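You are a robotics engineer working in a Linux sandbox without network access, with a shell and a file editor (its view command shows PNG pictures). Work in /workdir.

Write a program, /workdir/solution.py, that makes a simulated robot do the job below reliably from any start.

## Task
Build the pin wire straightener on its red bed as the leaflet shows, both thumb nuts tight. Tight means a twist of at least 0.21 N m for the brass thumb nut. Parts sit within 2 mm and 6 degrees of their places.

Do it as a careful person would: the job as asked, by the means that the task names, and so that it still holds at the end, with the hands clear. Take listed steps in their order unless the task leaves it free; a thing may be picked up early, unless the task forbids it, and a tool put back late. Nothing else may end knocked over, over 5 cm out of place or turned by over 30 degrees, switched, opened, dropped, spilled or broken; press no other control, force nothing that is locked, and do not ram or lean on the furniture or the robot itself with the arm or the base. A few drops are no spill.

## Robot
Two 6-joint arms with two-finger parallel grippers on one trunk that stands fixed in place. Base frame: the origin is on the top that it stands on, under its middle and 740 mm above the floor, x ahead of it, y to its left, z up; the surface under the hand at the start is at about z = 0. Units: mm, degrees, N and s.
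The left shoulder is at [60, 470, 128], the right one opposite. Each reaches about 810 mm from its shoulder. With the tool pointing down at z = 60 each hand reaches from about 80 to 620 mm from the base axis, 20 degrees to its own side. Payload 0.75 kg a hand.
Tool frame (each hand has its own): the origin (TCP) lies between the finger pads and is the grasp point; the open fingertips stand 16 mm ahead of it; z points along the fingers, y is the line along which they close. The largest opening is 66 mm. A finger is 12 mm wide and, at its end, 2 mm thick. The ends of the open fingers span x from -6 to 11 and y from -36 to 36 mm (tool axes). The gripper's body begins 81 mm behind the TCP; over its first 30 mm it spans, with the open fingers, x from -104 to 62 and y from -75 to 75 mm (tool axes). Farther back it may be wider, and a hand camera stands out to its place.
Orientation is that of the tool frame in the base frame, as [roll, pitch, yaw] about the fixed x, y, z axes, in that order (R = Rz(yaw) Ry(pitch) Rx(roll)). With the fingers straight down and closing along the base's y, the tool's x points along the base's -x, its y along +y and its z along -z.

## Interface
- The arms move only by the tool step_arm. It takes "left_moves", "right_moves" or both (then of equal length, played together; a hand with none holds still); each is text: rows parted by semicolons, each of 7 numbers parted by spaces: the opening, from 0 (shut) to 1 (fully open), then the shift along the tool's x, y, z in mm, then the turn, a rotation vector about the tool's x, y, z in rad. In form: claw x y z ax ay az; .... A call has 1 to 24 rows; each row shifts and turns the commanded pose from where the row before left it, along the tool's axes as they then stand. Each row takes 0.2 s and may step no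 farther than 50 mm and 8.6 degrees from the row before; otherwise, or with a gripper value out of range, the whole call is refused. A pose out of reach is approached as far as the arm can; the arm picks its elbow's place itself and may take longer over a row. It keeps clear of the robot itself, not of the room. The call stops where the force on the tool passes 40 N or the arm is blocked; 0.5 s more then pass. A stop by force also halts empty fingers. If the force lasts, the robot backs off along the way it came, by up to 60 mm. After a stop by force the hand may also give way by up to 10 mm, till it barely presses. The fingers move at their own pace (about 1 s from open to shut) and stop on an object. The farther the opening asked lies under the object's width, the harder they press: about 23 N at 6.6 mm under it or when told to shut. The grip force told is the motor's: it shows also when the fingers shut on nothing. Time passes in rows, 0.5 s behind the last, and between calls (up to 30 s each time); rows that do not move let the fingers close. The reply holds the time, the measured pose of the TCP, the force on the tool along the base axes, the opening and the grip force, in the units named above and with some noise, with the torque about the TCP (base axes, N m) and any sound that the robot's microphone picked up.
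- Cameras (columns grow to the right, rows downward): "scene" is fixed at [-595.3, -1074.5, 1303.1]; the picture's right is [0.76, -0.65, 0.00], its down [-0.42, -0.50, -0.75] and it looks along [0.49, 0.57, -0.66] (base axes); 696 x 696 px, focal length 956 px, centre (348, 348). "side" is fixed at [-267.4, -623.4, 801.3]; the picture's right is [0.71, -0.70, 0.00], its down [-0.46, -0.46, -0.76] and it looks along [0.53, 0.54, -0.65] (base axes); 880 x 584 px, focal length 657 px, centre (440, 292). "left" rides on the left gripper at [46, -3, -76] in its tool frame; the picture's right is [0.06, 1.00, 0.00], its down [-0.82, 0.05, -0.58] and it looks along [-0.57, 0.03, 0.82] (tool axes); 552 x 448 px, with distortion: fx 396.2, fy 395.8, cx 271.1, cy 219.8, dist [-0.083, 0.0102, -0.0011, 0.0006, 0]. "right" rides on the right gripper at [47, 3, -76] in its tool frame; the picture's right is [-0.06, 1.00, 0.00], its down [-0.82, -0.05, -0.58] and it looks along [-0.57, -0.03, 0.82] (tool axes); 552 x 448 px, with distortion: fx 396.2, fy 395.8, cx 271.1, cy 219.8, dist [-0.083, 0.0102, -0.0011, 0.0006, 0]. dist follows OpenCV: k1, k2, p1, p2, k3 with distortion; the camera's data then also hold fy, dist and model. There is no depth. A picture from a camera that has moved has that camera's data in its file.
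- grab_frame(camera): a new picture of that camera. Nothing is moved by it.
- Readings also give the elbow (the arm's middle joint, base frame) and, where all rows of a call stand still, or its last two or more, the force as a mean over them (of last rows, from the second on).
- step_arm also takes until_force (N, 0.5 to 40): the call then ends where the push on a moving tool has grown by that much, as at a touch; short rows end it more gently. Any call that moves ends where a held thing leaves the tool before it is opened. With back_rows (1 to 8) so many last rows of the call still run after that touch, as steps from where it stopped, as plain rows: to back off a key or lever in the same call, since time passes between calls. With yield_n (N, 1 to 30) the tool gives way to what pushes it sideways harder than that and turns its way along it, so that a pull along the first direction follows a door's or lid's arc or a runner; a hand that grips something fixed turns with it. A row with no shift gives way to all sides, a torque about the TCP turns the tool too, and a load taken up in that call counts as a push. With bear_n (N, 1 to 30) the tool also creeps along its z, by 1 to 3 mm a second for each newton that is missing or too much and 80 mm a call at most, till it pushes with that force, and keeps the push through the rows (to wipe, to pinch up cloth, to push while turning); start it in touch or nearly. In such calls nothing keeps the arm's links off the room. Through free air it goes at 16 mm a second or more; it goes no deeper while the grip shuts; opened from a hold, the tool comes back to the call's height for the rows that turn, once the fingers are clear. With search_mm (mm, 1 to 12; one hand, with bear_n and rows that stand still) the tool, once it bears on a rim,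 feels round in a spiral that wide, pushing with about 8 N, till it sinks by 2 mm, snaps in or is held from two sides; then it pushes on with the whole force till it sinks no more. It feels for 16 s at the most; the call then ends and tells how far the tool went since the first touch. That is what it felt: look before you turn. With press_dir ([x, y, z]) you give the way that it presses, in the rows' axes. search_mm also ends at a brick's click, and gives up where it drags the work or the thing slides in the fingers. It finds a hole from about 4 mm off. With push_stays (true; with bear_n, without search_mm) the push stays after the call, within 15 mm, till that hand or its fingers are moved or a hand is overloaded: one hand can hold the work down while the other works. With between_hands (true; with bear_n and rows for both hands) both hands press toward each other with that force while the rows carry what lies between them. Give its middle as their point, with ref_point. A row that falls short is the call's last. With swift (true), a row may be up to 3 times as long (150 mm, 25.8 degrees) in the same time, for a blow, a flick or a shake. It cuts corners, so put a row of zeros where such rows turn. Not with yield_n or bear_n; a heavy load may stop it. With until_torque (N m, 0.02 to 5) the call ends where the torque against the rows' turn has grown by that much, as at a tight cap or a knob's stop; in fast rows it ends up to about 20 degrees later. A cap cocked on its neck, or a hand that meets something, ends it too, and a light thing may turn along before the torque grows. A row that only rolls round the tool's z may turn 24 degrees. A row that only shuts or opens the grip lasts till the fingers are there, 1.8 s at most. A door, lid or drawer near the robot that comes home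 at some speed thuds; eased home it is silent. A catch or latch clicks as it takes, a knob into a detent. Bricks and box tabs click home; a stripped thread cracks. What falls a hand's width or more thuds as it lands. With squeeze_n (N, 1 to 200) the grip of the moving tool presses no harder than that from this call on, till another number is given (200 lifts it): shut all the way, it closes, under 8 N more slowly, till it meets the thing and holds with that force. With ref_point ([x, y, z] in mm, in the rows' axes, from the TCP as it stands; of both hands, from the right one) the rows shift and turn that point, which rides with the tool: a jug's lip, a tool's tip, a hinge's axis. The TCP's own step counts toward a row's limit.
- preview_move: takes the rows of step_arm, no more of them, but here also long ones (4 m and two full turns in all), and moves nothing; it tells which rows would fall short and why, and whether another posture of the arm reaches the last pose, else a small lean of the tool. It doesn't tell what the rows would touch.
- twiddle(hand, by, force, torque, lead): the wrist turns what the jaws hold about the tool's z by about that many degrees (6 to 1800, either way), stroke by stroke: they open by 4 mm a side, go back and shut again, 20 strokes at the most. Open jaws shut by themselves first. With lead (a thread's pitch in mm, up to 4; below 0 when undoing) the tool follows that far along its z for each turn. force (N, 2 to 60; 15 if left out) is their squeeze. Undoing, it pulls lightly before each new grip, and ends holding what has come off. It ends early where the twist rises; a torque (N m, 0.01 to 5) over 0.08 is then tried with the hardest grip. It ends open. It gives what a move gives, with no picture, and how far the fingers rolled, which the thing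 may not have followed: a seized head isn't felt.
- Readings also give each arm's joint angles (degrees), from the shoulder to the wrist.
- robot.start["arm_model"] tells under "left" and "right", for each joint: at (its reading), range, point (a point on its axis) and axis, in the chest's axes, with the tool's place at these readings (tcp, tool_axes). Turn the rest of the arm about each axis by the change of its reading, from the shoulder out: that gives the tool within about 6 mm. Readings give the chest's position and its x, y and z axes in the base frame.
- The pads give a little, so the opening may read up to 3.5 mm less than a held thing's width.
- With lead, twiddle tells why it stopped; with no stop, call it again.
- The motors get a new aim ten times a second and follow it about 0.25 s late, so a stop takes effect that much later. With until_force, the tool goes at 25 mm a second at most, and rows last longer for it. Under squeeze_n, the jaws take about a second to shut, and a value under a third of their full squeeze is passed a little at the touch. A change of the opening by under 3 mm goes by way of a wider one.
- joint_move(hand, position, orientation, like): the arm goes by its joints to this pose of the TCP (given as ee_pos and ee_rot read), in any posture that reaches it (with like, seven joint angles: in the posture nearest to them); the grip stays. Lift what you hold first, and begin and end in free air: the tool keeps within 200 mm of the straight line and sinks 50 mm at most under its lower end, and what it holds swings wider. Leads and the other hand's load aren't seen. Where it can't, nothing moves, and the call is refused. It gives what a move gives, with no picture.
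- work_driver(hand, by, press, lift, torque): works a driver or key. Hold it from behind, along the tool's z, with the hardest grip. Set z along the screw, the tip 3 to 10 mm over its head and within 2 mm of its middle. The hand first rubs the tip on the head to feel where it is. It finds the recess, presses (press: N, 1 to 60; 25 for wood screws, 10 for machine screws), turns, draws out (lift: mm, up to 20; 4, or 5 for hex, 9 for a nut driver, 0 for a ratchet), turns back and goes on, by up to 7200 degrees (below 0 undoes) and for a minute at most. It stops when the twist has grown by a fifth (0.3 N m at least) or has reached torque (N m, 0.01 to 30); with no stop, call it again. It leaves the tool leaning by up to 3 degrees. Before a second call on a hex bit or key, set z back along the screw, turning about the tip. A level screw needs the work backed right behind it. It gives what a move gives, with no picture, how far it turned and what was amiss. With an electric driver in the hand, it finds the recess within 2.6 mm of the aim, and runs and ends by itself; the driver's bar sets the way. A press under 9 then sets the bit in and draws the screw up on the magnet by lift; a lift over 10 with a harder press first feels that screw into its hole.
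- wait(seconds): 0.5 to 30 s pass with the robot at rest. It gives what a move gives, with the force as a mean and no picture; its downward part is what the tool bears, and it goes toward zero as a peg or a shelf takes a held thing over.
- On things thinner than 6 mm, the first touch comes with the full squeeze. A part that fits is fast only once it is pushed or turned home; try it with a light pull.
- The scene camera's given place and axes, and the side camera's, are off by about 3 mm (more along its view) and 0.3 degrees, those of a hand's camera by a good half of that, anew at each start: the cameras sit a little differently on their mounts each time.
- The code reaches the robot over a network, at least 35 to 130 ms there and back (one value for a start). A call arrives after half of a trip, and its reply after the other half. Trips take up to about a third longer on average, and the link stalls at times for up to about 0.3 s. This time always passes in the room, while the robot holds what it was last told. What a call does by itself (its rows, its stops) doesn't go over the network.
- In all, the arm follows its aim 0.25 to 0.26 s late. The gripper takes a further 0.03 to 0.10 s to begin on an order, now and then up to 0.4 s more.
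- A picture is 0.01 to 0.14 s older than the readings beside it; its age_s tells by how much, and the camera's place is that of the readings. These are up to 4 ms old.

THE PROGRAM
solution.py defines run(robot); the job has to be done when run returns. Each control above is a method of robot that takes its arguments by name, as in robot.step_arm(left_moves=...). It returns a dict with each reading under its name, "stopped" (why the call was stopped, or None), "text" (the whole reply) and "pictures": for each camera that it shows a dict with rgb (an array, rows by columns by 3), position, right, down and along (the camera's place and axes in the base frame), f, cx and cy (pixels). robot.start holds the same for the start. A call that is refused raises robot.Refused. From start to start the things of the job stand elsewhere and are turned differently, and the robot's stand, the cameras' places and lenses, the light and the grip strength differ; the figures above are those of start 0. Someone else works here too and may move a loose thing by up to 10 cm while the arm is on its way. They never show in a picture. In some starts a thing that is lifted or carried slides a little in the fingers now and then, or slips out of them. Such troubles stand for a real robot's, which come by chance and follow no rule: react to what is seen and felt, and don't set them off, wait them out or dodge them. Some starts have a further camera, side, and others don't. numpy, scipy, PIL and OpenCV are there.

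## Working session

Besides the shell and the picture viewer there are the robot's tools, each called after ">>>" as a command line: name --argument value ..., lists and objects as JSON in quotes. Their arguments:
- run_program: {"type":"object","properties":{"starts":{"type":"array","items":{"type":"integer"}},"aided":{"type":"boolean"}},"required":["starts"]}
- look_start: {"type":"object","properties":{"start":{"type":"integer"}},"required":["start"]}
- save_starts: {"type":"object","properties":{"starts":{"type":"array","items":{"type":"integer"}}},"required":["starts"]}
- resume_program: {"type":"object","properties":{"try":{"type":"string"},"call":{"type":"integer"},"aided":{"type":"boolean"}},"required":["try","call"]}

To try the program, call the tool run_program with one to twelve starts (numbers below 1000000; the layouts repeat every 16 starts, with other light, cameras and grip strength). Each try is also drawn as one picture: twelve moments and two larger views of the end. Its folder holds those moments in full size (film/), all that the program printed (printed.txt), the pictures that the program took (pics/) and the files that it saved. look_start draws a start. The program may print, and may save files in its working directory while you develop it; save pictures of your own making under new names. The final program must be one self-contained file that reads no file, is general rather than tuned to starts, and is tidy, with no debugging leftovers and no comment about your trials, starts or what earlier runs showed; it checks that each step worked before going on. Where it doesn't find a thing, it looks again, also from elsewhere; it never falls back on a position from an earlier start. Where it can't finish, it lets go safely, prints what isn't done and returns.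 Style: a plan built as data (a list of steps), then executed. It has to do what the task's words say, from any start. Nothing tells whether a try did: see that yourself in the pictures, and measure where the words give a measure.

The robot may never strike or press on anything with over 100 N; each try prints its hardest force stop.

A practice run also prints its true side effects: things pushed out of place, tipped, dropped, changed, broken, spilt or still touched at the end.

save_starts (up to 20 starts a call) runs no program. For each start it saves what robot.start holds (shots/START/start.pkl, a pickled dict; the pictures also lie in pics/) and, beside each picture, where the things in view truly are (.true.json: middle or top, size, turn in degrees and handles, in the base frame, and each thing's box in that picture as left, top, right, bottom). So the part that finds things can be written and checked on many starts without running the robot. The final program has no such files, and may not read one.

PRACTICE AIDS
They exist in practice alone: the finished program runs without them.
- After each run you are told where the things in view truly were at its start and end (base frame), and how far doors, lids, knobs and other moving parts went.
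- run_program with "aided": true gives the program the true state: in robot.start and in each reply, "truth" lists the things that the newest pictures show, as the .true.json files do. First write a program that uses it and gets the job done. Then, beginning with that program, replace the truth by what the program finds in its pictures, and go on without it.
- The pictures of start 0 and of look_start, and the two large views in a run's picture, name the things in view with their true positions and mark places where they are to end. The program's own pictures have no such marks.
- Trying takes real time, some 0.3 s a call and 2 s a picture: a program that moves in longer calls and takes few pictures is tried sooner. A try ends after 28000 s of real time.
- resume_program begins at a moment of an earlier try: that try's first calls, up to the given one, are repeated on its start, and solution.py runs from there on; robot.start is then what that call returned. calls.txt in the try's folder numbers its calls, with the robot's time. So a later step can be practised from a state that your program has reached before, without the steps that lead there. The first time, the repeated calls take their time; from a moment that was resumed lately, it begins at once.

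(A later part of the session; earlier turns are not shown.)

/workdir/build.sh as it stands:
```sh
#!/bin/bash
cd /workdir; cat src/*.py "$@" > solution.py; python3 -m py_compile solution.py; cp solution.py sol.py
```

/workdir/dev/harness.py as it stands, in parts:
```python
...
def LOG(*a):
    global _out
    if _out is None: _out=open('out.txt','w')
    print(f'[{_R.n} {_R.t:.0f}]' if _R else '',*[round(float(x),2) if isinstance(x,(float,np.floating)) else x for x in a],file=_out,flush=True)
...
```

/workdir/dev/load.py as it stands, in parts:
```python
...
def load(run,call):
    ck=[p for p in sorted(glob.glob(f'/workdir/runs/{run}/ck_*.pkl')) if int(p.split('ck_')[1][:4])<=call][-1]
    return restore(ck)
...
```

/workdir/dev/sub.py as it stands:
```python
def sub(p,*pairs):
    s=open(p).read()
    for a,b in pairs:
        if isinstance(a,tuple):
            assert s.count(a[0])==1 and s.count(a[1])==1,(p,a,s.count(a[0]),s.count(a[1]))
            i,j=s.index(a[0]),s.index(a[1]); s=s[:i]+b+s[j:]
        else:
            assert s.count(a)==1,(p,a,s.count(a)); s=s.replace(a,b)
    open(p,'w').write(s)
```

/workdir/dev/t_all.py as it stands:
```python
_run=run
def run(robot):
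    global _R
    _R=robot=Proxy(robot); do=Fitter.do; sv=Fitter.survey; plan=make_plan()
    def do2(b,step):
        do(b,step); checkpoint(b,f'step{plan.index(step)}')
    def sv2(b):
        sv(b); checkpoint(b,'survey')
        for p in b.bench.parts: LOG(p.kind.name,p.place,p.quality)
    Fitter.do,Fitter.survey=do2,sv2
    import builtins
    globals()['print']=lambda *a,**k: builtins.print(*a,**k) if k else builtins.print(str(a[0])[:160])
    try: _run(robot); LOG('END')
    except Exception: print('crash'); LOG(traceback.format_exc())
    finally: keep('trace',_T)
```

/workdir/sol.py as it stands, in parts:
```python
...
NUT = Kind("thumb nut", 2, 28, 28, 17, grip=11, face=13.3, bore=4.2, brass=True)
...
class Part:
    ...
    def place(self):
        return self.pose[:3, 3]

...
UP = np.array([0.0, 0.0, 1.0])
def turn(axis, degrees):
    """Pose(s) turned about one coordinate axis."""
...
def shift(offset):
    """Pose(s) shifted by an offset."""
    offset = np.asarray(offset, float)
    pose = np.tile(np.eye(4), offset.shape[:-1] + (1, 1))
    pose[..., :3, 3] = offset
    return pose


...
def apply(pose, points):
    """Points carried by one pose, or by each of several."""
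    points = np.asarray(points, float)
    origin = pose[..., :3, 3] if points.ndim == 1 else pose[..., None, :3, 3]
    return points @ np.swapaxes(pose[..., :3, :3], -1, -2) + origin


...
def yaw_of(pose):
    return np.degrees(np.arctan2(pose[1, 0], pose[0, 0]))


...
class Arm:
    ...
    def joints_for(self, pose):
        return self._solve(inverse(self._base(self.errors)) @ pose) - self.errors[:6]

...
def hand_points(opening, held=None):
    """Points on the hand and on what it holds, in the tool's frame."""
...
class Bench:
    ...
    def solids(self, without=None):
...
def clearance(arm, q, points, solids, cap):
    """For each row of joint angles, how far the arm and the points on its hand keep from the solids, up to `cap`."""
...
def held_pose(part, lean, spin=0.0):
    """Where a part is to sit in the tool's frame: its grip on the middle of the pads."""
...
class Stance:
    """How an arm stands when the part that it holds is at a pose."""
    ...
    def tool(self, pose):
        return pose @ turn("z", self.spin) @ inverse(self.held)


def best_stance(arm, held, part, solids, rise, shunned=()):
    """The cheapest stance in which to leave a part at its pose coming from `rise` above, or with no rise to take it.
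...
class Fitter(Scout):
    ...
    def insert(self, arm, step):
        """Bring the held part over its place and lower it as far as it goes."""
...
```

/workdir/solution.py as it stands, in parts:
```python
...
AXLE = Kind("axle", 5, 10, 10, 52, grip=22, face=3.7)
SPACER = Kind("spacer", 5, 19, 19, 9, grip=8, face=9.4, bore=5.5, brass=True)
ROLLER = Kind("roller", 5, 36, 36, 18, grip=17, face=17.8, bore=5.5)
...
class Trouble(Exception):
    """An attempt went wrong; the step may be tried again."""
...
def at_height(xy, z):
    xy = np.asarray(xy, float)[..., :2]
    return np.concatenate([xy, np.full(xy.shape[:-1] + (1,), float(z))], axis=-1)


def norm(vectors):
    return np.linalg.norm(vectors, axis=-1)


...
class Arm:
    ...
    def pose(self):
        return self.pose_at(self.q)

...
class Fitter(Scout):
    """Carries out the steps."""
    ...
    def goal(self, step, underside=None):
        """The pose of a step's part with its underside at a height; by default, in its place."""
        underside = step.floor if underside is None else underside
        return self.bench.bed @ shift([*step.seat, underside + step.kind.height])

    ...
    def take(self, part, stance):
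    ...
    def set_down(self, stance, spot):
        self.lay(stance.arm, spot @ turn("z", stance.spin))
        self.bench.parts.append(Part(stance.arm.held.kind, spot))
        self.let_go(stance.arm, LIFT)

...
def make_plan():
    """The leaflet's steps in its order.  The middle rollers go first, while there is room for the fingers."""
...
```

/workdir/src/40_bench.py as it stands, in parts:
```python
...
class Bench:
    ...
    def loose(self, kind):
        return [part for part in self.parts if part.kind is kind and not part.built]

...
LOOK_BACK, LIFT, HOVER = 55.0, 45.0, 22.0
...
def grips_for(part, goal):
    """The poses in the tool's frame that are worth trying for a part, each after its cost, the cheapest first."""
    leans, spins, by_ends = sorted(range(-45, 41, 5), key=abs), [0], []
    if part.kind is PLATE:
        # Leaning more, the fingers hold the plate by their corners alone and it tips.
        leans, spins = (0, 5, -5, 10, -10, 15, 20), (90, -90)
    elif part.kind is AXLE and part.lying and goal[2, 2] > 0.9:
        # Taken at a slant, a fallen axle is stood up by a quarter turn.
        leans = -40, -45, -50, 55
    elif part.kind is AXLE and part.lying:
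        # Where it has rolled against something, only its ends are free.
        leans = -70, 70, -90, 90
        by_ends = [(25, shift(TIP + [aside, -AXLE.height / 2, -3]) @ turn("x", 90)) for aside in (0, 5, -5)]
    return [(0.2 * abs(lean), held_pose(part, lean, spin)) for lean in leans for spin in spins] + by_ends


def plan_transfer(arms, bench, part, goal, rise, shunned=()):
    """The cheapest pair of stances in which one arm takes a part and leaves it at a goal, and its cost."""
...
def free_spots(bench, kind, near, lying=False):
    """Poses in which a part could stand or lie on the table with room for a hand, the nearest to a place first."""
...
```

```bash
cd /workdir; cat > /tmp/x6.py <<'E'
import sys,time; sys.path.insert(0,'/workdir/dev')
from load import *
f=load('024_start88',1160); print(f.bench.bed[:3,3],yaw_of(f.bench.bed),[(p.kind.name,p.place.round()) for p in f.bench.parts if not p.built])
for flip in(0,180):
  part=Part(NUT,shift([206,105,14])@turn('z',np.degrees(np.arctan2(.93,-.36)))@turn('y',-90)@turn('x',flip)@shift(UP*5)); solids=f.bench.solids()
  for lean in(-55,-50,-45,-40,-35,-30,40,45,50,55,60):
    held=held_pose(part,lean); o=[]
    for arm in f.arms:
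        st=best_stance(arm,held,part,solids,0); lv=best_stance(arm,held,Part(NUT,shift([200,-220*-arm.side,17])),[],45)
        t=Stance(arm,held,np.array([0.,180])).tool(part.pose); t=t[t[:,2,2].argmin()]; q=arm.joints_for(t); pts=hand_points(36)
        o.append((round(float(st.cost)),) if np.isfinite(st.cost) else ('inf',q.round().astype(int).tolist(),round(float(apply(t,pts)[:,2].min()),1),round(float(clearance(arm,q[None],pts,solids,12)[0]),1))); o.append(round(float(min(lv.cost,999))))
    print(flip,lean,o)
E
python3 /tmp/x6.py
```

```text
[282.11 -36.6    0.  ] 0.4766166800302326 []
0 -55 [(57,), 999, (23,), 999]
0 -50 [(70,), 999, (28,), 999]
0 -45 [('inf', [-69, 61, 52, 0, 112, -181], 5.2, -1.3), 999, (54,), 999]
0 -40 [('inf', [-69, 65, 47, 0, 118, -181], 5.0, -8.3), 5, ('inf', [64, 49, 77, 68, 39, -104], 5.0, -8.3), 5]
0 -35 [('inf', [-69, 69, 41, 0, 125, -181], 5.0, -11.6), 5, ('inf', [63, 50, 80, 79, 40, -115], 5.0, -11.6), 5]
0 -30 [('inf', [-69, 73, 35, 0, 131, -181], 0.2, -12.9), 5, ('inf', [62, 51, 81, 89, 43, -125], 0.2, -12.9), 5]
0 40 [('inf', [-69, 66, 44, 0, 119, -1], -13.1, -33.1), 7, ('inf', [64, 49, 78, 69, 39, 74], -13.1, -33.1), 7]
0 45 [('inf', [-69, 62, 50, 0, 113, -1], -0.5, -20.5), 7, ('inf', [65, 49, 75, 57, 39, 86], -0.5, -20.5), 7]
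0 50 [('inf', [-69, 58, 55, 0, 107, -1], 5.0, -7.8), 7, ('inf', [66, 49, 72, 45, 41, 98], 5.0, -7.8), 7]
0 55 [(90,), 9, (88,), 8]
0 60 [(18,), 28, (18,), 27]
180 -55 [(27,), 999, ('inf', [81, -9223372036854775808, -9223372036854775808, -9223372036854775808, -9223372036854775808, -9223372036854775808], 5.6, 12.0), 999]
180 -50 [('inf', [-68, 16, 128, -177, 4, 176], 5.3, 8.2), 999, ('inf', [82, -9223372036854775808, -9223372036854775808, -9223372036854775808, -9223372036854775808, -9223372036854775808], 5.3, 12.0), 999]
180 -45 [('inf', [-68, 17, 132, -179, 13, 178], 5.2, 8.8), 999, ('inf', [83, -9223372036854775808, -9223372036854775808, -9223372036854775808, -9223372036854775808, -9223372036854775808], 5.2, 12.0), 999]
180 -40 [('inf', [-68, 18, 135, -179, 22, 178], 5.0, 9.4), 5, ('inf', [83, -9223372036854775808, -9223372036854775808, -9223372036854775808, -9223372036854775808, -9223372036854775808], 5.0, 12.0), 5]
180 -35 [('inf', [-68, 21, 137, -179, 32, 179], 5.0, 10.0), 5, ('inf', [83, -9223372036854775808, -9223372036854775808, -9223372036854775808, -9223372036854775808, -9223372036854775808], 5.0, 12.0), 5]
180 -30 [('inf', [-68, 24, 139, -180, 42, 179], 0.2, 10.3), 5, ('inf', [84, -9223372036854775808, -9223372036854775808, -9223372036854775808, -9223372036854775808, -9223372036854775808], 0.2, 12.0), 5]
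180 40 [('inf', [-68, 19, 136, -179, 24, -2], -13.1, 10.2), 7, ('inf', [83, -9223372036854775808, -9223372036854775808, -9223372036854775808, -9223372036854775808, -9223372036854775808], -13.1, 12.0), 7]
180 45 [('inf', [-68, 17, 133, -179, 14, -2], -0.5, 9.8), 7, ('inf', [83, -9223372036854775808, -9223372036854775808, -9223372036854775808, -9223372036854775808, -9223372036854775808], -0.5, 12.0), 7]
180 50 [('inf', [-68, 16, 130, -178, 5, -3], 5.0, 9.5), 7, ('inf', [82, -9223372036854775808, -9223372036854775808, -9223372036854775808, -9223372036854775808, -9223372036854775808], 5.0, 12.0), 7]
180 55 [(30,), 9, ('inf', [82, -9223372036854775808, -9223372036854775808, -9223372036854775808, -9223372036854775808, -9223372036854775808], 5.3, 12.0), 8]
180 60 [(21,), 28, ('inf', [81, -9223372036854775808, -9223372036854775808, -9223372036854775808, -9223372036854775808, -9223372036854775808], 5.7, 12.0), 27]/tmp/x6.py:11: RuntimeWarning: invalid value encountered in cast
  o.append((round(float(st.cost)),) if np.isfinite(st.cost) else ('inf',q.round().astype(int).tolist(),round(float(apply(t,pts)[:,2].min()),1),round(float(clearance(arm,q[None],pts,solids,12)[0]),1))); o.append(round(float(min(lv.cost,999))))
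```

```bash
cd /workdir; python3 - <<'E'
import sys; sys.path.insert(0,'/workdir/dev')
from sub import sub
sub('/workdir/src/40_bench.py',
('''    elif part.kind is AXLE and part.lying and goal[2, 2] > 0.9:
        # Taken at a slant, a fallen axle is stood up by a quarter turn.
        leans = -40, -45, -50, 55
    elif part.kind is AXLE and part.lying:
        # Where it has rolled against something, only its ends are free.
''','''    elif part.lying and goal[2, 2] > 0.9:
        # Taken at a slant, a part on its side is stood up by a quarter turn.
        leans = (-40, -45, -50, 55) if part.kind is AXLE else (-35, -40, 50, 55, 60)
    elif part.lying:
        # Where an axle has rolled against something, only its ends are free.
'''))
E
cat > dev/t_awk.py <<'E'
# dev only: set parts into awkward poses, forget them, and let the program recover
_k=int(os.getcwd().split('start')[-1]); _rng=np.random.default_rng(_k); _put=Fitter.put; _done=set()
def _move(b,part,goals,most=90):
    for g in goals:
        st,c=plan_transfer(b.arms,b.bench,part,g,LIFT)
        if c<most:
            b.take(part,st[0]); b.set_down(st[1],g); return b.bench.parts[-1]
    raise Trouble('dev: no set-up')
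def _near(b,kind): return min(b.bench.loose(kind),key=lambda p:norm(p.place-b.bench.bed[:3,3]))
def _stand(b,where):
    B=b.bench; u=_rng.uniform
    G=[{'rack':B.rack@shift([u(-12,12),_rng.choice([-63,-21,21,63])+u(-4,4),78]),'bed':B.bed@shift([_rng.choice([-22,22]),u(70,80)*_rng.choice([-1,1]),72]),
        'table':free_spots(B,AXLE,B.bed[:3,3]+[0,150,0])[int(_rng.integers(8))]}[where] for _ in range(8)]
    return _move(b,_near(b,AXLE),G)
def _wall(b,where):
    B=b.bench; u=_rng.uniform; p=_move(b,_near(b,AXLE),free_spots(B,AXLE,B.bed[:3,3]+[0,180,0],lying=True)[:30],60)
    G=[{'bed':B.bed@shift([_rng.choice([-54,54]),u(-90,90),5]),'rack':B.rack@shift([-27,u(-80,40),5]),'leaflet':B.leaflet@shift([-10,u(-120,160),5])}[where]
       @turn('z',_rng.choice([90,-90]))@turn('y',-90)@shift(UP*26) for _ in range(10)]
    return _move(b,p,G,160)
def _rim(b,kind):
    B=b.bench; part=_near(b,kind); arm=min(b.arms,key=lambda a:norm(a.shoulder-part.place)); held=held_pose(part,-40)
    st=min((best_stance(a,held,part,B.solids(without=part),0) for a in b.arms),key=lambda s:s.cost); arm=st.arm
    for spot in free_spots(B,kind,(part.place+B.bed[:3,3])/2)[:25]:
        g=shift(at_height(spot[:3,3],kind.width/2))@turn('z',_rng.uniform(0,360))@turn('y',-90)@shift(UP*kind.barrel/2)
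        lv=best_stance(arm,held,Part(kind,g),B.solids(without=part),LIFT)
        if lv.cost<40 and st.cost<90:
            b.take(part,st); b.set_down(lv,g); return B.parts[-1]
    raise Trouble('dev: no set-up')
_c=lambda *a:a[int(_rng.integers(len(a)))]
_set={0:(_stand,'rack'),1:(_wall,'bed'),2:(_wall,_c('leaflet','rack')),3:(_stand,_c('bed','table'))} if _k%2 else {_c(5,7,9):(_rim,SPACER),_c(10,11):(_rim,ROLLER),_c(13,14):(_rim,ROLLER),_c(16,18):(_rim,NUT)}
def _put2(b,step):
    i=make_plan().index(step)
    if i in _set and i not in _done:
        _done.add(i); fn,arg=_set[i]; LOG('SETUP',fn.__name__,getattr(arg,'name',arg))
        p=fn(b,arg); b.bench.parts.remove(p); b.trail=[p.place]; b.shunned=[]; LOG('INJECT',p.kind.name,p.place,p.pose[:3,2]); raise Trouble('dev: forgotten')
    return _put(b,step)
Fitter.put=_put2
E
./build.sh dev/harness.py dev/t_awk.py dev/t_all.py
```

```text
(no output)
```

>>> run_program --starts '[81,82,83,84,85,86,87,88]' --aided true

```text
start 81: the program ran to its end; ended at 1614 s after 1301 calls; force stops 0; side effects: none; picture: runs/025_start81/film.png
truly, at the start (base frame, mm): roller axle middle [330.0, 324.0, 34.0], turned -90.0 degrees; brass spacer middle [271.0, 144.0, 5.0], turned -109.0 degrees; grooved roller middle [101.0, -238.0, 9.0], turned 156.0 degrees; roller axle middle [330.0, 282.0, 34.0], turned -90.0 degrees; brass spacer middle [422.0, 221.0, 5.0], turned -99.0 degrees; grooved roller middle [378.0, -128.0, 9.0], turned -108.0 degrees; roller axle middle [330.0, 240.0, 34.0], turned -90.0 degrees; brass spacer middle [521.0, 268.0, 5.0], turned 171.0 degrees; grooved roller middle [156.0, -25.0, 9.0], turned -124.0 degrees; roller axle middle [330.0, 198.0, 34.0], turned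 -90.0 degrees; brass spacer middle [192.0, 63.0, 5.0], turned 156.0 degrees; grooved roller middle [207.0, -452.0, 9.0], turned 40.0 degrees; roller axle middle [330.0, 156.0, 34.0], turned -90.0 degrees; brass spacer middle [217.0, 170.0, 5.0], turned -12.0 degrees; grooved roller middle [163.0, -156.0, 9.0], turned 146.0 degrees; black bridge plate middle [350.0, -330.0, 21.0], turned -90.0 degrees
truly, at the end (base frame, mm): roller axle middle [297.0, 16.0, 32.0], turned -126.0 degrees; brass spacer middle [262.0, -68.0, 25.0], turned -154.0 degrees; grooved roller middle [297.0, -95.0, 38.0], turned 179.0 degrees; roller axle middle [262.0, -12.0, 32.0], turned -122.0 degrees; brass spacer middle [262.0, -12.0, 25.0], turned -120.0 degrees; grooved roller middle [298.0, -40.0, 38.0], turned 177.0 degrees; roller axle middle [262.0, -68.0, 32.0], turned 95.0 degrees; brass spacer middle [297.0, 16.0, 25.0], turned 134.0 degrees; grooved roller middle [262.0, -68.0, 38.0], turned 168.0 degrees; roller axle middle [297.0, -96.0, 32.0], turned -156.0 degrees; brass spacer middle [298.0, -96.0, 25.0], turned 141.0 degrees; grooved roller middle [297.0, 15.0, 38.0], turned -155.0 degrees; roller axle middle [297.0, -40.0, 32.0], turned -1.0 degrees; brass spacer middle [297.0, -40.0, 25.0], turned 42.0 degrees; grooved roller middle [262.0, -12.0, 38.0], turned 72.0 degrees; black bridge plate middle [279.0, -40.0, 51.0], turned -90.0 degrees

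start 82: the program ran to its end; ended at 1714 s after 1371 calls; force stops 1, the hardest at 46 N; side effects: none; picture: runs/025_start82/film.png
truly, at the start (base frame, mm): roller axle middle [380.0, 424.0, 34.0], turned -90.0 degrees; brass spacer middle [256.0, 493.0, 5.0], turned -143.0 degrees; grooved roller middle [262.0, 201.0, 9.0], turned -12.0 degrees; roller axle middle [380.0, 382.0, 34.0], turned -90.0 degrees; brass spacer middle [458.0, 102.0, 5.0], turned 75.0 degrees; grooved roller middle [279.0, -152.0, 9.0], turned 108.0 degrees; roller axle middle [380.0, 340.0, 34.0], turned -90.0 degrees; brass spacer middle [251.0, -41.0, 5.0], turned -76.0 degrees; grooved roller middle [241.0, -311.0, 9.0], turned 168.0 degrees; roller axle middle [380.0, 298.0, 34.0], turned -90.0 degrees; brass spacer middle [459.0, 47.0, 5.0], turned -143.0 degrees; grooved roller middle [181.0, -13.0, 9.0], turned 26.0 degrees; roller axle middle [380.0, 256.0, 34.0], turned -90.0 degrees; brass spacer middle [108.0, 204.0, 5.0], turned -74.0 degrees; grooved roller middle [305.0, -219.0, 9.0], turned -86.0 degrees; black bridge plate middle [400.0, -230.0, 21.0], turned -90.0 degrees
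truly, at the end (base frame, mm): roller axle middle [348.0, 116.0, 32.0], turned -125.0 degrees; brass spacer middle [347.0, 116.0, 25.0], turned 112.0 degrees; grooved roller middle [348.0, 60.0, 38.0], turned 33.0 degrees; roller axle middle [312.0, 88.0, 32.0], turned -126.0 degrees; brass spacer middle [348.0, 60.0, 25.0], turned 68.0 degrees; grooved roller middle [312.0, 88.0, 38.0], turned 168.0 degrees; roller axle middle [348.0, 60.0, 32.0], turned -127.0 degrees; brass spacer middle [347.0, 4.0, 25.0], turned -91.0 degrees; grooved roller middle [347.0, 116.0, 38.0], turned 70.0 degrees; roller axle middle [312.0, 32.0, 32.0], turned -123.0 degrees; brass spacer middle [312.0, 32.0, 25.0], turned -150.0 degrees; grooved roller middle [312.0, 32.0, 38.0], turned 29.0 degrees; roller axle middle [347.0, 4.0, 32.0], turned -126.0 degrees; brass spacer middle [313.0, 88.0, 25.0], turned -50.0 degrees; grooved roller middle [347.0, 3.0, 38.0], turned 151.0 degrees; black bridge plate middle [330.0, 59.0, 51.0], turned -90.0 degrees

start 83: the program ran to its end; ended at 1840 s after 1601 calls; force stops 0; side effects: none; picture: runs/025_start83/film.png
truly, at the start (base frame, mm): roller axle middle [380.0, 324.0, 34.0], turned -90.0 degrees; brass spacer middle [410.0, -45.0, 5.0], turned 67.0 degrees; grooved roller middle [247.0, -90.0, 9.0], turned 65.0 degrees; roller axle middle [380.0, 282.0, 34.0], turned -90.0 degrees; brass spacer middle [323.0, 200.0, 5.0], turned -126.0 degrees; grooved roller middle [129.0, -172.0, 9.0], turned -170.0 degrees; roller axle middle [380.0, 240.0, 34.0], turned -90.0 degrees; brass spacer middle [238.0, 303.0, 5.0], turned 29.0 degrees; grooved roller middle [421.0, -102.0, 9.0], turned 57.0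 degrees; roller axle middle [380.0, 198.0, 34.0], turned -90.0 degrees; brass spacer middle [263.0, 53.0, 5.0], turned -25.0 degrees; grooved roller middle [541.0, -357.0, 9.0], turned -178.0 degrees; roller axle middle [380.0, 156.0, 34.0], turned -90.0 degrees; brass spacer middle [103.0, 225.0, 5.0], turned -165.0 degrees; grooved roller middle [62.0, -295.0, 9.0], turned -96.0 degrees; black bridge plate middle [400.0, -330.0, 21.0], turned -90.0 degrees
truly, at the end (base frame, mm): roller axle middle [348.0, 16.0, 32.0], turned -124.0 degrees; brass spacer middle [348.0, -96.0, 25.0], turned 82.0 degrees; grooved roller middle [313.0, -68.0, 38.0], turned 43.0 degrees; roller axle middle [313.0, -12.0, 32.0], turned -124.0 degrees; brass spacer middle [348.0, -40.0, 25.0], turned -162.0 degrees; grooved roller middle [313.0, -12.0, 38.0], turned 108.0 degrees; roller axle middle [348.0, -40.0, 32.0], turned -147.0 degrees; brass spacer middle [348.0, 16.0, 25.0], turned 14.0 degrees; grooved roller middle [348.0, -40.0, 38.0], turned 13.0 degrees; roller axle middle [348.0, -96.0, 32.0], turned -62.0 degrees; brass spacer middle [313.0, -68.0, 25.0], turned 36.0 degrees; grooved roller middle [348.0, -95.0, 38.0], turned -89.0 degrees; roller axle middle [313.0, -68.0, 32.0], turned -57.0 degrees; brass spacer middle [313.0, -12.0, 25.0], turned -78.0 degrees; grooved roller middle [348.0, 16.0, 38.0], turned 107.0 degrees; black bridge plate middle [330.0, -40.0, 51.0], turned -90.0 degrees

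start 84: the program ran to its end; ended at 1690 s after 1306 calls; force stops 0; side effects: none; picture: runs/025_start84/film.png
truly, at the start (base frame, mm): roller axle middle [380.0, 374.0, 34.0], turned -90.0 degrees; brass spacer middle [262.0, 135.0, 5.0], turned 112.0 degrees; grooved roller middle [336.0, -408.0, 9.0], turned -85.0 degrees; roller axle middle [380.0, 332.0, 34.0], turned -90.0 degrees; brass spacer middle [115.0, 186.0, 5.0], turned -49.0 degrees; grooved roller middle [241.0, -200.0, 9.0], turned -64.0 degrees; roller axle middle [380.0, 290.0, 34.0], turned -90.0 degrees; brass spacer middle [226.0, 221.0, 5.0], turned -137.0 degrees; grooved roller middle [112.0, -78.0, 9.0], turned -153.0 degrees; roller axle middle [380.0, 248.0, 34.0], turned -90.0 degrees; brass spacer middle [337.0, 230.0, 5.0], turned 16.0 degrees; grooved roller middle [249.0, 25.0, 9.0], turned 130.0 degrees; roller axle middle [380.0, 206.0, 34.0], turned -90.0 degrees; brass spacer middle [306.0, 291.0, 5.0], turned -134.0 degrees; grooved roller middle [314.0, -173.0, 9.0], turned 2.0 degrees; black bridge plate middle [400.0, -280.0, 21.0], turned -90.0 degrees
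truly, at the end (base frame, mm): roller axle middle [347.0, 66.0, 32.0], turned -128.0 degrees; brass spacer middle [348.0, -46.0, 25.0], turned 83.0 degrees; grooved roller middle [347.0, 67.0, 38.0], turned 5.0 degrees; roller axle middle [313.0, 38.0, 32.0], turned -126.0 degrees; brass spacer middle [348.0, 10.0, 25.0], turned -34.0 degrees; grooved roller middle [347.0, -46.0, 38.0], turned 13.0 degrees; roller axle middle [348.0, 10.0, 32.0], turned -126.0 degrees; brass spacer middle [348.0, 66.0, 25.0], turned 170.0 degrees; grooved roller middle [313.0, 38.0, 38.0], turned -93.0 degrees; roller axle middle [313.0, -18.0, 32.0], turned -127.0 degrees; brass spacer middle [313.0, -18.0, 25.0], turned -37.0 degrees; grooved roller middle [348.0, 9.0, 38.0], turned 85.0 degrees; roller axle middle [347.0, -46.0, 32.0], turned -148.0 degrees; brass spacer middle [313.0, 38.0, 25.0], turned -149.0 degrees; grooved roller middle [313.0, -18.0, 38.0], turned -90.0 degrees; black bridge plate middle [331.0, 10.0, 51.0], turned -90.0 degrees

start 85: the program ran to its end; ended at 902 s after 570 calls; force stops 4, the hardest at 68 N; side effects: none; picture: runs/025_start85/film.png
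truly, at the start (base frame, mm): roller axle middle [380.0, 474.0, 34.0], turned -90.0 degrees; brass spacer middle [416.0, 345.0, 5.0], turned -18.0 degrees; grooved roller middle [174.0, 153.0, 9.0], turned -57.0 degrees; roller axle middle [380.0, 432.0, 34.0], turned -90.0 degrees; brass spacer middle [398.0, 257.0, 5.0], turned 130.0 degrees; grooved roller middle [179.0, -105.0, 9.0], turned -38.0 degrees; roller axle middle [380.0, 390.0, 34.0], turned -90.0 degrees; brass spacer middle [58.0, 187.0, 5.0], turned 1.0 degrees; grooved roller middle [171.0, -292.0, 9.0], turned 103.0 degrees; roller axle middle [380.0, 348.0, 34.0], turned -90.0 degrees; brass spacer middle [236.0, 323.0, 5.0], turned -61.0 degrees; grooved roller middle [186.0, -186.0, 9.0], turned 91.0 degrees; roller axle middle [380.0, 306.0, 34.0], turned -90.0 degrees; brass spacer middle [453.0, 82.0, 5.0], turned 49.0 degrees; grooved roller middle [295.0, -162.0, 9.0], turned -48.0 degrees; black bridge plate middle [400.0, -180.0, 21.0], turned -90.0 degrees
truly, at the end (base frame, mm): roller axle middle [380.0, 474.0, 34.0], turned -90.0 degrees; brass spacer middle [416.0, 345.0, 5.0], turned -18.0 degrees; grooved roller middle [174.0, 153.0, 9.0], turned -57.0 degrees; roller axle middle [380.0, 432.0, 34.0], turned -90.0 degrees; brass spacer middle [398.0, 257.0, 5.0], turned 130.0 degrees; grooved roller middle [179.0, -105.0, 9.0], turned -38.0 degrees; roller axle middle [405.0, 392.0, 5.0], turned -180.0 degrees; brass spacer middle [58.0, 187.0, 5.0], turned 1.0 degrees; grooved roller middle [171.0, -292.0, 9.0], turned 103.0 degrees; roller axle middle [347.0, 54.0, 32.0], turned 127.0 degrees; brass spacer middle [236.0, 323.0, 5.0], turned -61.0 degrees; grooved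 roller middle [186.0, -186.0, 9.0], turned 91.0 degrees; roller axle middle [313.0, 82.0, 32.0], turned -136.0 degrees; brass spacer middle [453.0, 82.0, 5.0], turned 49.0 degrees; grooved roller middle [295.0, -162.0, 9.0], turned -48.0 degrees; black bridge plate middle [400.0, -180.0, 21.0], turned -90.0 degrees
Stopped because there is no clear way. Not done: put the axle at (17.5, 0) on the bed; put the axle at (-17.5, 28) on the bed; put the axle at (17.5, 56) on the
The hands are not clear of the work, because there is no clear way.

start 86: the program ran to its end; ended at 2254 s after 1541 calls; force stops 0; side effects: wire nut on the floor; picture: runs/025_start86/film.png
truly, at the start (base frame, mm): roller axle middle [330.0, 324.0, 34.0], turned -90.0 degrees; brass spacer middle [361.0, 302.0, 5.0], turned -179.0 degrees; grooved roller middle [158.0, -83.0, 9.0], turned 54.0 degrees; roller axle middle [330.0, 282.0, 34.0], turned -90.0 degrees; brass spacer middle [195.0, 104.0, 5.0], turned 128.0 degrees; grooved roller middle [150.0, -159.0, 9.0], turned 35.0 degrees; roller axle middle [330.0, 240.0, 34.0], turned -90.0 degrees; brass spacer middle [205.0, 289.0, 5.0], turned 120.0 degrees; grooved roller middle [57.0, -267.0, 9.0], turned -173.0 degrees; roller axle middle [330.0, 198.0, 34.0], turned -90.0 degrees; brass spacer middle [58.0, 96.0, 5.0], turned -151.0 degrees; grooved roller middle [496.0, -258.0, 9.0], turned -175.0 degrees; roller axle middle [330.0, 156.0, 34.0], turned -90.0 degrees; brass spacer middle [376.0, 128.0, 5.0], turned -60.0 degrees; grooved roller middle [180.0, -268.0, 9.0], turned -152.0 degrees; black bridge plate middle [350.0, -330.0, 21.0], turned -90.0 degrees
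truly, at the end (base frame, mm): roller axle middle [297.0, 16.0, 32.0], turned -122.0 degrees; grooved roller middle [298.0, -40.0, 38.0], turned -21.0 degrees; roller axle middle [263.0, -12.0, 32.0], turned -136.0 degrees; brass spacer middle [298.0, -96.0, 25.0], turned 118.0 degrees; grooved roller middle [262.0, -68.0, 38.0], turned 158.0 degrees; roller axle middle [298.0, -40.0, 32.0], turned -135.0 degrees; brass spacer middle [263.0, -12.0, 25.0], turned 159.0 degrees; grooved roller middle [297.0, 16.0, 38.0], turned 158.0 degrees; roller axle middle [263.0, -68.0, 32.0], turned -137.0 degrees; grooved roller middle [298.0, -96.0, 38.0], turned -30.0 degrees; roller axle middle [298.0, -96.0, 32.0], turned -147.0 degrees; brass spacer middle [263.0, -68.0, 25.0], turned -104.0 degrees; grooved roller middle [262.0, -12.0, 38.0], turned 156.0 degrees; black bridge plate middle [281.0, -40.0, 51.0], turned -90.0 degrees; brass thumb nut middle [280.0, -138.0, 62.0], turned -60.0 degrees; brass thumb nut middle [-2052.0, 465.0, -726.0], turned -21.0 degrees
Stopped because no thumb nut is to be seen. Not done: put the thumb nut at (0, 98) on the bed; tighten the thumb nut at (0, 98) on the bed.

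start 87: the program ran to its end; ended at 1515 s after 1258 calls; force stops 0; side effects: none; picture: runs/025_start87/film.png
truly, at the start (base frame, mm): roller axle middle [330.0, 324.0, 34.0], turned -90.0 degrees; brass spacer middle [398.0, 63.0, 5.0], turned -50.0 degrees; grooved roller middle [412.0, -36.0, 9.0], turned -88.0 degrees; roller axle middle [330.0, 282.0, 34.0], turned -90.0 degrees; brass spacer middle [107.0, 208.0, 5.0], turned -130.0 degrees; grooved roller middle [33.0, -98.0, 9.0], turned 163.0 degrees; roller axle middle [330.0, 240.0, 34.0], turned -90.0 degrees; brass spacer middle [171.0, -104.0, 5.0], turned 59.0 degrees; grooved roller middle [235.0, -273.0, 9.0], turned 117.0 degrees; roller axle middle [330.0, 198.0, 34.0], turned -90.0 degrees; brass spacer middle [272.0, 385.0, 5.0], turned -5.0 degrees; grooved roller middle [389.0, -108.0, 9.0], turned -36.0 degrees; roller axle middle [330.0, 156.0, 34.0], turned -90.0 degrees; brass spacer middle [187.0, -156.0, 5.0], turned -29.0 degrees; grooved roller middle [193.0, -402.0, 9.0], turned -137.0 degrees; black bridge plate middle [350.0, -330.0, 21.0], turned -90.0 degrees
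truly, at the end (base frame, mm): roller axle middle [298.0, 16.0, 32.0], turned -122.0 degrees; brass spacer middle [298.0, -40.0, 25.0], turned -49.0 degrees; grooved roller middle [262.0, -68.0, 38.0], turned -117.0 degrees; roller axle middle [262.0, -12.0, 32.0], turned -124.0 degrees; brass spacer middle [263.0, -12.0, 25.0], turned -114.0 degrees; grooved roller middle [263.0, -12.0, 38.0], turned 88.0 degrees; roller axle middle [262.0, -68.0, 32.0], turned -178.0 degrees; brass spacer middle [263.0, -68.0, 25.0], turned 37.0 degrees; grooved roller middle [298.0, -96.0, 38.0], turned 178.0 degrees; roller axle middle [298.0, -96.0, 32.0], turned -147.0 degrees; brass spacer middle [298.0, 16.0, 25.0], turned -44.0 degrees; grooved roller middle [298.0, -40.0, 38.0], turned -80.0 degrees; roller axle middle [298.0, -40.0, 32.0], turned 78.0 degrees; brass spacer middle [298.0, -96.0, 25.0], turned -36.0 degrees; grooved roller middle [298.0, 16.0, 38.0], turned 52.0 degrees; black bridge plate middle [280.0, -41.0, 51.0], turned -90.0 degrees

start 88: the program ran to its end; ended at 1755 s after 1398 calls; force stops 0; side effects: none; picture: runs/025_start88/film.png
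truly, at the start (base frame, mm): roller axle middle [330.0, 324.0, 34.0], turned -90.0 degrees; brass spacer middle [221.0, 92.0, 5.0], turned 177.0 degrees; grooved roller middle [83.0, -337.0, 9.0], turned 152.0 degrees; roller axle middle [330.0, 282.0, 34.0], turned -90.0 degrees; brass spacer middle [205.0, 52.0, 5.0], turned 16.0 degrees; grooved roller middle [190.0, -50.0, 9.0], turned -134.0 degrees; roller axle middle [330.0, 240.0, 34.0], turned -90.0 degrees; brass spacer middle [225.0, 136.0, 5.0], turned -127.0 degrees; grooved roller middle [270.0, -199.0, 9.0], turned -88.0 degrees; roller axle middle [330.0, 198.0, 34.0], turned -90.0 degrees; brass spacer middle [90.0, -117.0, 5.0], turned 168.0 degrees; grooved roller middle [172.0, -371.0, 9.0], turned 86.0 degrees; roller axle middle [330.0, 156.0, 34.0], turned -90.0 degrees; brass spacer middle [144.0, 5.0, 5.0], turned -29.0 degrees; grooved roller middle [359.0, -161.0, 9.0], turned -68.0 degrees; black bridge plate middle [350.0, -330.0, 21.0], turned -90.0 degrees
truly, at the end (base frame, mm): roller axle middle [297.0, 16.0, 32.0], turned -125.0 degrees; brass spacer middle [297.0, -40.0, 25.0], turned 141.0 degrees; grooved roller middle [297.0, 15.0, 38.0], turned 44.0 degrees; roller axle middle [262.0, -12.0, 32.0], turned -134.0 degrees; brass spacer middle [297.0, -96.0, 25.0], turned 54.0 degrees; grooved roller middle [297.0, -40.0, 38.0], turned 179.0 degrees; roller axle middle [297.0, -40.0, 32.0], turned -135.0 degrees; brass spacer middle [262.0, -12.0, 25.0], turned -134.0 degrees; grooved roller middle [262.0, -68.0, 38.0], turned -170.0 degrees; roller axle middle [262.0, -68.0, 32.0], turned -88.0 degrees; brass spacer middle [297.0, 16.0, 25.0], turned -167.0 degrees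; grooved roller middle [297.0, -96.0, 38.0], turned 167.0 degrees; roller axle middle [297.0, -96.0, 32.0], turned -147.0 degrees; brass spacer middle [262.0, -68.0, 25.0], turned -51.0 degrees; grooved roller middle [262.0, -12.0, 38.0], turned -89.0 degrees; black bridge plate middle [280.0, -40.0, 51.0], turned -90.0 degrees
```

```bash
cd /workdir; for s in 81 82 83 84 85 86 87 88; do echo "== $s"; grep -E "SETUP|INJECT|TROUBLE|SLIP|stopped in.*(force|blocked)|standing|tumbled!|STALL" runs/025_start$s/out.txt | grep -v "dev: forgotten" | cut -c1-130 | awk '{ if ($3=="standing" && $NF=="None") {n++} else if ($3=="tumbled!" && $(NF-1)<0.6) {m++} else print } END {print "   false standing",n+0,"false tumbled",m+0}'; done
```

```text
== 81
[82 127] SETUP _stand rack
[115 163] INJECT axle [321.01 262.87  78.  ] [0. 0. 1.]
[124 178]   standing [318.37 255.43  65.  ] [320.73 261.93  75.  ]
[156 212]   STALL -1.29
[190 239] SETUP _wall bed
[253 322] INJECT axle [227.01  65.     5.  ] [-0.  1.  0.]
[262 338]   tumbled! [225.92  38.89   7.04] [ 0.02 -1.   -0.06] 0.81 3
[325 445] SETUP _wall leaflet
[386 526] INJECT axle [431.28 -43.24   5.  ] [-0.08 -1.    0.  ]
[395 542]   tumbled! [431.77 -16.61   8.86] [-0.08 -1.    0.  ] 0.84 3
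[467 660] SETUP _stand bed
[497 694] INJECT axle [303.1   31.13  72.  ] [0. 0. 1.]
[506 709]   standing [306.49  31.28  65.  ] [302.74  30.74  72.  ]
[960 1176] TROUBLE the roller is not where it was
   false standing 0 false tumbled 0
== 82
[195 253]   STALL -2.31
[444 498] SETUP _rim spacer
[471 531] INJECT spacer [235.53 320.56   9.5 ] [-0.99  0.12  0.  ]
[480 549]   tumbled! [239.27 322.02   9.5 ] [ 0.99 -0.12  0.  ] 0.94 3
[527 614]   SLIP spacer [344.66 112.35  90.07]
[527 614] TROUBLE the spacer slipped out of the fingers
[541 631] TROUBLE the spacer is not where it was
[634 723] SETUP _rim roller
[668 765] INJECT roller [211.65 103.36  18.  ] [-0.93  0.37  0.  ]
[677 782]   tumbled! [228.2  123.32  18.  ] [ 0.92 -0.39  0.  ] 0.8 3
[698 824] TROUBLE the fingers did not close well on the roller
[839 1003] TROUBLE the arm was stopped in row 12 (right hand): the held thing left the tool; the commanded pose is now the measure
[840 1005]   SLIP roller [ 349.61 -164.18   70.46]
[890 1059] SETUP _rim roller
[921 1097] INJECT roller [ 278.53 -148.88   18.  ] [-0.16 -0.99  0.  ]
[935 1133]   tumbled! [ 257.94 -136.1    18.  ] [-0.14 -0.99  0.  ] 0.79 3
[953 1178] TROUBLE the arm was stopped in row 16 (right hand): the held thing left the tool; the commanded pose is now the measure
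[954 1179]   SLIP roller [179.31 -33.47  64.89]
[1190 1482] SETUP _rim thumb nut
[1209 1508]   SLIP thumb nut [293.64 388.83  66.99]
[1209 1508] TROUBLE the thumb nut slipped out of the fingers
[1349 1688]     > step_arm {} :: stopped in row 1 (left hand): the force on the tool passed its limit at 46 N (the readings are fr
[1351 1691] TROUBLE the fingers did not close on the thumb nut
   false standing 0 false tumbled 0
== 83
[106 178] SETUP _stand rack
[138 214] INJECT axle [371.33 216.15  78.  ] [0. 0. 1.]
[148 234]   standing [368.05 211.26  65.  ] [370.81 214.79  76.  ]
[166 258] TROUBLE the fingers did not close well on the axle
[185 283] TROUBLE the fingers did not close well on the axle
[207 310] TROUBLE the fingers did not close well on the axle
[244 349] SETUP _wall bed
[291 412]   SLIP axle [285.18 149.67  65.75]
[291 412] TROUBLE the axle slipped out of the fingers
[300 427]   tumbled! [285.08 147.32   7.01] [-1.    0.02  0.06] 0.75 3
[335 467]   STALL -2.01
[353 480]   STALL -2.11
[371 494]   STALL -2.31
[388 507]   STALL -2.59
[419 530]   STALL -2.93
[446 551]   STALL -2.92
[496 595] TROUBLE the axle does not show in its place
[513 616]   tumbled! [300.51 -51.63  25.21] [ 0.93 -0.36 -0.07] 0.77 3
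[559 666] SETUP _wall rack
[620 744] INJECT axle [355.64 240.04   5.  ] [-0.02 -1.    0.  ]
[629 757]   tumbled! [352.83 266.16   5.72] [-0.02 -1.    0.  ] 0.81 3
[698 854] SETUP _stand bed
[729 890] INJECT axle [355.41  32.68  72.  ] [0. 0. 1.]
[738 907]   standing [354.22  26.71  65.  ] [355.7   30.42  72.  ]
[1320 1495]   STALL -1.41
   false standing 0 false tumbled 0
== 84
[289 348]   STALL -0.89
[395 467] SETUP _rim spacer
[421 500] INJECT spacer [240.02 124.5    9.5 ] [0. 1. 0.]
[504 592] TROUBLE the spacer is not where it was
[523 630]   tumbled! [226.68 121.65   9.5 ] [-0.08 -1.    0.  ] 0.95 3
[541 666]   SLIP spacer [225.6  102.18  61.65]
[541 666] TROUBLE the spacer slipped out of the fingers
[623 752] SETUP _rim roller
[658 799] INJECT roller [233.29 -74.    18.  ] [-0.75  0.67  0.  ]
[668 818]   tumbled! [238.04 -84.11  18.  ] [ 0.7  -0.71  0.  ] 0.68 3
[781 969] SETUP _rim roller
[812 1010] INJECT roller [ 205.35 -132.76   18.  ] [0.59 0.8  0.  ]
[825 1045]   tumbled! [ 199.8  -140.62   18.  ] [-0.61 -0.8   0.  ] 0.8 3
[1115 1422] SETUP _rim thumb nut
[1145 1461] INJECT thumb nut [ 241.02 -164.89   14.  ] [ 0.2  -0.98  0.  ]
[1154 1480]   tumbled! [ 231.26 -161.21   14.  ] [ 0.2  -0.98  0.  ] 0.9 3
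   false standing 0 false tumbled 0
== 85
[180 347] SETUP _stand rack
[212 387] INJECT axle [376.23 369.15  78.  ] [0. 0. 1.]
[228 418]   standing [373.79 372.48  65.  ] [376.28 367.55  75.  ]
[269 463] SETUP _wall bed
[330 550] INJECT axle [380.51  75.8    5.  ] [0. 1. 0.]
[339 566]   tumbled! [381.3   50.11   7.09] [-0.03 -1.    0.  ] 0.9 3
[404 668]   STALL -0.38
[430 691] SETUP _wall rack
[491 779] INJECT axle [402.11 419.26   5.  ] [-0.01  1.    0.  ]
[516 824]   tumbled! [400.97 392.44   6.84] [ 0.02 -1.    0.03] 0.63 3
[549 879]   standing [324.65 205.32  65.  ] [326.48 208.71  67.  ]
[567 898]     > step_arm {} :: stopped in row 4 (left hand): the force on the tool passed its limit at 51 N (the readings are from
[568 899]     > step_arm {} :: stopped in row 4 (left hand): the force on the tool passed its limit at 68 N (the readings are from
[569 900]     > step_arm {} :: stopped in row 5 (left hand): the force on the tool passed its limit at 46 N (the readings are from
[570 902]     > step_arm {} :: stopped in row 3 (left hand): the force on the tool passed its limit at 46 N (the readings are from
[570 902] TROUBLE the arm was stopped in row 3 (left hand): the force on the tool passed its limit at 46 N (the readings are from 
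[570 902] TROUBLE there is no clear way
[570 902] TROUBLE there is no clear way
[570 902] TROUBLE there is no clear way
[570 902] TROUBLE there is no clear way
[570 902] TROUBLE there is no clear way
[570 902] TROUBLE there is no clear way
   false standing 6 false tumbled 1
== 86
[392 488]   STALL 1.44
[506 614] SETUP _rim spacer
[506 614] TROUBLE dev: no set-up
[587 710] SETUP _rim roller
[618 748] INJECT roller [184.28 -87.92  18.  ] [ 0.48 -0.88  0.  ]
[631 778]   tumbled! [182.73 -77.69  18.  ] [ 0.46 -0.89  0.  ] 0.73 3
[739 910] SETUP _rim roller
[773 953] INJECT roller [ 538.66 -208.9    18.  ] [-0.15 -0.99  0.  ]
[791 1000]   tumbled! [ 528.35 -198.82   18.  ] [-0.17 -0.99  0.  ] 0.77 3
[810 1045] TROUBLE there is no clear way
[950 1201] SETUP _rim thumb nut
[982 1245] INJECT thumb nut [182.31 -15.56  14.  ] [0.46 0.89 0.  ]
[991 1261]   tumbled! [183.76 -22.83  14.  ] [-0.47 -0.88  0.  ] 0.92 3
[1010 1289] TROUBLE the fingers did not close well on the thumb nut
[1026 1310] TROUBLE the arm was stopped in row 8 (left hand): the held thing left the tool; the commanded pose is now the measured
[1027 1311]   SLIP thumb nut [180.29 -12.31 121.56]
[1037 1332]   tumbled! [182.55  -9.31  14.  ] [-0.53 -0.85  0.  ] 0.9 3
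[1204 1574]   SLIP thumb nut [288.38  57.06 112.52]
[1204 1574] TROUBLE the thumb nut slipped out of the fingers
[1252 1668] TROUBLE no thumb nut is to be seen
[1300 1765] TROUBLE no thumb nut is to be seen
[1348 1861] TROUBLE no thumb nut is to be seen
[1396 1957] TROUBLE no thumb nut is to be seen
[1444 2054] TROUBLE no thumb nut is to be seen
[1492 2151] TROUBLE no thumb nut is to be seen
[1540 2248] TROUBLE no thumb nut is to be seen
   false standing 0 false tumbled 1
== 87
[83 123] SETUP _stand rack
[117 165] INJECT axle [346.95 255.92  78.  ] [0. 0. 1.]
[126 179]   standing [352.34 254.14  65.  ] [346.98 255.02  77.  ]
[165 218] SETUP _wall bed
[227 297] INJECT axle [345.82 -81.36   5.  ] [ 0. -1.  0.]
[236 311]   tumbled! [348.93 -56.17   6.32] [-0.01 -1.   -0.01] 0.98 3
[298 403]   STALL -5.69
[320 420] SETUP _wall rack
[383 502] INJECT axle [313.15 216.36   5.  ] [-0. -1.  0.]
[403 539]   tumbled! [309.75 241.68   7.27] [ 0.03 -1.   -0.05] 0.84 3
[467 639] SETUP _stand table
[497 672] INJECT axle [280. 140.  52.] [0. 0. 1.]
[507 692]   standing [286.   140.21  65.  ] [279.76 138.9   52.  ]
   false standing 1 false tumbled 0
== 88
[467 596] SETUP _rim spacer
[492 632] INJECT spacer [181.7   24.17   9.5 ] [0.38 0.93 0.  ]
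[498 645] TROUBLE the spacer is not where it was
[507 660]   tumbled! [195.    11.57   9.5 ] [-0.42 -0.91  0.  ] 0.99 3
[634 820] TROUBLE the arm was stopped in row 10 (right hand): the held thing left the tool; the commanded pose is now the measured
[635 821]   SLIP spacer [263.38  16.73 123.05]
[692 880] SETUP _rim roller
[725 922] INJECT roller [183.54  71.73  18.  ] [ 0.39 -0.92  0.  ]
[734 942]   tumbled! [176.67  78.26  18.  ] [ 0.43 -0.9   0.  ] 0.86 3
[921 1140] SETUP _rim roller
[950 1172] INJECT roller [ 111.64 -223.34   18.  ] [-0.93 -0.37  0.  ]
[959 1189]   tumbled! [ 126.05 -233.82   18.  ] [-0.94 -0.35  0.  ] 0.85 3
[1185 1479] SETUP _rim thumb nut
[1218 1524] INJECT thumb nut [182.22  64.48  14.  ] [0.44 0.9  0.  ]
[1227 1538]   tumbled! [177.05  61.69  14.  ] [-0.43 -0.9   0.  ] 0.92 3
   false standing 0 false tumbled 0
```

```bash
cd /workdir; awk -F'[][ ]' '$2>=491' runs/025_start85/out.txt | grep -v "tumbled?.* 0\.[0-5][0-9]*$" | cut -c1-200 | tail -75; sed -n 560,575p runs/025_start85/calls.txt | cut -c1-150
```

```text
[491 779] INJECT axle [402.11 419.26   5.  ] [-0.01  1.    0.  ]
[491 779] TROUBLE dev: forgotten
[491 779]   swing left [335.39 543.56 235.  ] 2 -0.3 21.9
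[494 786]   swing left [324.16 290.99 152.04] 0 0.0 25.0
[497 792]   swing left [348.94 324.99 152.04] 0 0.0 25.0
[500 797]   standing [353.55 295.6   65.  ] None
[500 797]   swing left [265.09 294.03 152.04] 0 0.0 25.0
[503 801]   swing left [293.23 325.31 152.04] 0 0.0 25.0
[506 806]   standing [294.8 295.6  65. ] None
[506 806]  search left [335.39 543.56 235.  ] 28.2 ['axle']
[506 806]   swing left [495.1 469.8 235. ] 0 0.0 25.0
[509 811]   tumbled? fit_in_free_room [403.15 394.8   12.76] [ 0.05 -0.99  0.12] 0.91
[509 811]   swing left [376.71 381.17  99.8 ] 0 0.0 25.0
[513 819]   swing left [389.52 421.25  99.8 ] 0 -1.7 23.3
[516 824]   tumbled! [400.97 392.44   6.84] [ 0.02 -1.    0.03] 0.63 3
[516 824]   swing left [358.09 278.17 152.04] 0 0.0 25.0
[519 829]   swing left [382.27 312.61 152.04] 0 0.0 25.0
[522 834]   standing [387.4 283.3  65. ] None
[522 834]   swing left [296.48 279.78 152.04] 0 0.0 25.0
[525 839]   swing left [323.87 311.72 152.04] 0 0.0 25.0
[528 844]   standing [326.15 282.05  65.  ] None
[528 844]   swing left [394.79 379.5  152.04] 0 0.0 25.0
[531 849]   swing left [407.34 419.66 152.04] 0 0.0 25.0
[534 854]   standing [421.15 393.3   65.  ] None
[534 854]  search left [495.1 469.8 235. ] 11.6 ['axle']
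[534 854]   swing left [420.1 469.8 235. ] 0 0.0 25.0
[537 858]   tumbled? fit_in_free_room [401.92 392.3    2.71] [-0.   -0.83  0.56] 0.8
[537 858]   swing left [367.81 374.1   86.17] 0 -0.2 24.8
[540 865]   swing left [388.49 418.85  89.75] 2 0.0 25.0
[543 870]   tumbled! [401.96 392.01   3.84] [-0.02 -1.    0.05] 0.47 3
[543 870]   swing left [295.03 208.12 152.04] 0 0.0 25.0
[546 875]   swing left [327.45 234.94 152.04] 0 0.0 25.0
[549 879]   standing [324.65 205.32  65.  ] [326.48 208.71  67.  ]
[549 879]  search left [420.1 469.8 235. ] 5.2 []
[549 879] STEP put the axle at (17.5, 0) on the bed [326.48 208.71  67.  ] 20.8 ('left', 29, 277, 262) None
[549 879]   swing left [322.15 241.58 111.92] 0 0.0 25.0
[552 884]   sight axle [326.48 208.71  67.  ] [326.68 208.11  67.  ] 1
[553 886]    centre 2.54 12.81 0.0
[554 887]    centre 0.53 7.07 1.4
[555 888]    centre 0.99 2.32 0.8
[556 888]    centre 1.23 0.06 1.6
[557 889]    sink [-2.34 10.21 15.42] [-0.8, -0.4, 1.1]
[558 890]    sink [-0.24  6.07 10.51] [0.1, -0.3, 1.9]
[559 891]    sink [-0.97  2.08  4.57] [0.3, -0.1, 0.8]
[560 892]    sink [0.5  0.35 2.41] [-0.8, 1.3, 1.4]
[561 892]    sink [0.97 0.25 2.42] [-4.8, 4.1, 8.1]
[564 895]   grip True 7.3 33.0 [-0.95 -0.3  -2.33]
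[567 898]     > step_arm {} :: stopped in row 4 (left hand): the force on the tool passed its limit at 51 N (the readings are from after the stop); the commanded pose is now the measured one
[568 899]     > step_arm {} :: stopped in row 4 (left hand): the force on the tool passed its limit at 68 N (the readings are from after the stop); the commanded pose is now the measured one
[569 900]     > step_arm {} :: stopped in row 5 (left hand): the force on the tool passed its limit at 46 N (the readings are from after the stop); the commanded pose is now the measured one
[569 900]   swing left [344.08 116.85  93.78] 2 -0.3 1.4
[570 902]     > step_arm {} :: stopped in row 3 (left hand): the force on the tool passed its limit at 46 N (the readings are from after the stop); the commanded pose is now the measured one
[570 902] TROUBLE the arm was stopped in row 3 (left hand): the force on the tool passed its limit at 46 N (the readings are from after the stop); the commanded pose is now the measured one
[570 902]   swing left [418.45 125.79  96.78] 4 -4.3 -2.9
[570 902] TROUBLE there is no clear way
[570 902]   swing left [418.45 125.79  96.78] 4 -4.3 -2.9
[570 902] TROUBLE there is no clear way
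[570 902]   swing left [418.45 125.79  96.78] 4 -4.3 -2.9
[570 902] TROUBLE there is no clear way
[570 902]   swing left [418.45 125.79  96.78] 4 -4.3 -2.9
[570 902] TROUBLE there is no clear way
[570 902]   swing left [418.45 125.79  96.78] 4 -4.3 -2.9
[570 902] TROUBLE there is no clear way
[570 902]   swing left [418.45 125.79  96.78] 4 -4.3 -2.9
[570 902] TROUBLE there is no clear way
[570 902]   swing left [418.45 125.79  96.78] 4 -4.3 -2.9
[570 902]   swing left [418.45 125.79  96.78] 4 -4.3 -2.9
[570 902]   swing left [418.45 125.79  96.78] 4 -4.3 -2.9
[570 902] END
560 891.5 s step_arm
561 892.3 s step_arm
562 893.1 s step_arm
563 894.3 s step_arm
564 895.3 s step_arm
565 896.0 s step_arm
566 896.1 s grab_frame
567 897.5 s step_arm
568 898.8 s step_arm
569 900.3 s step_arm
570 901.5 s step_arm
```

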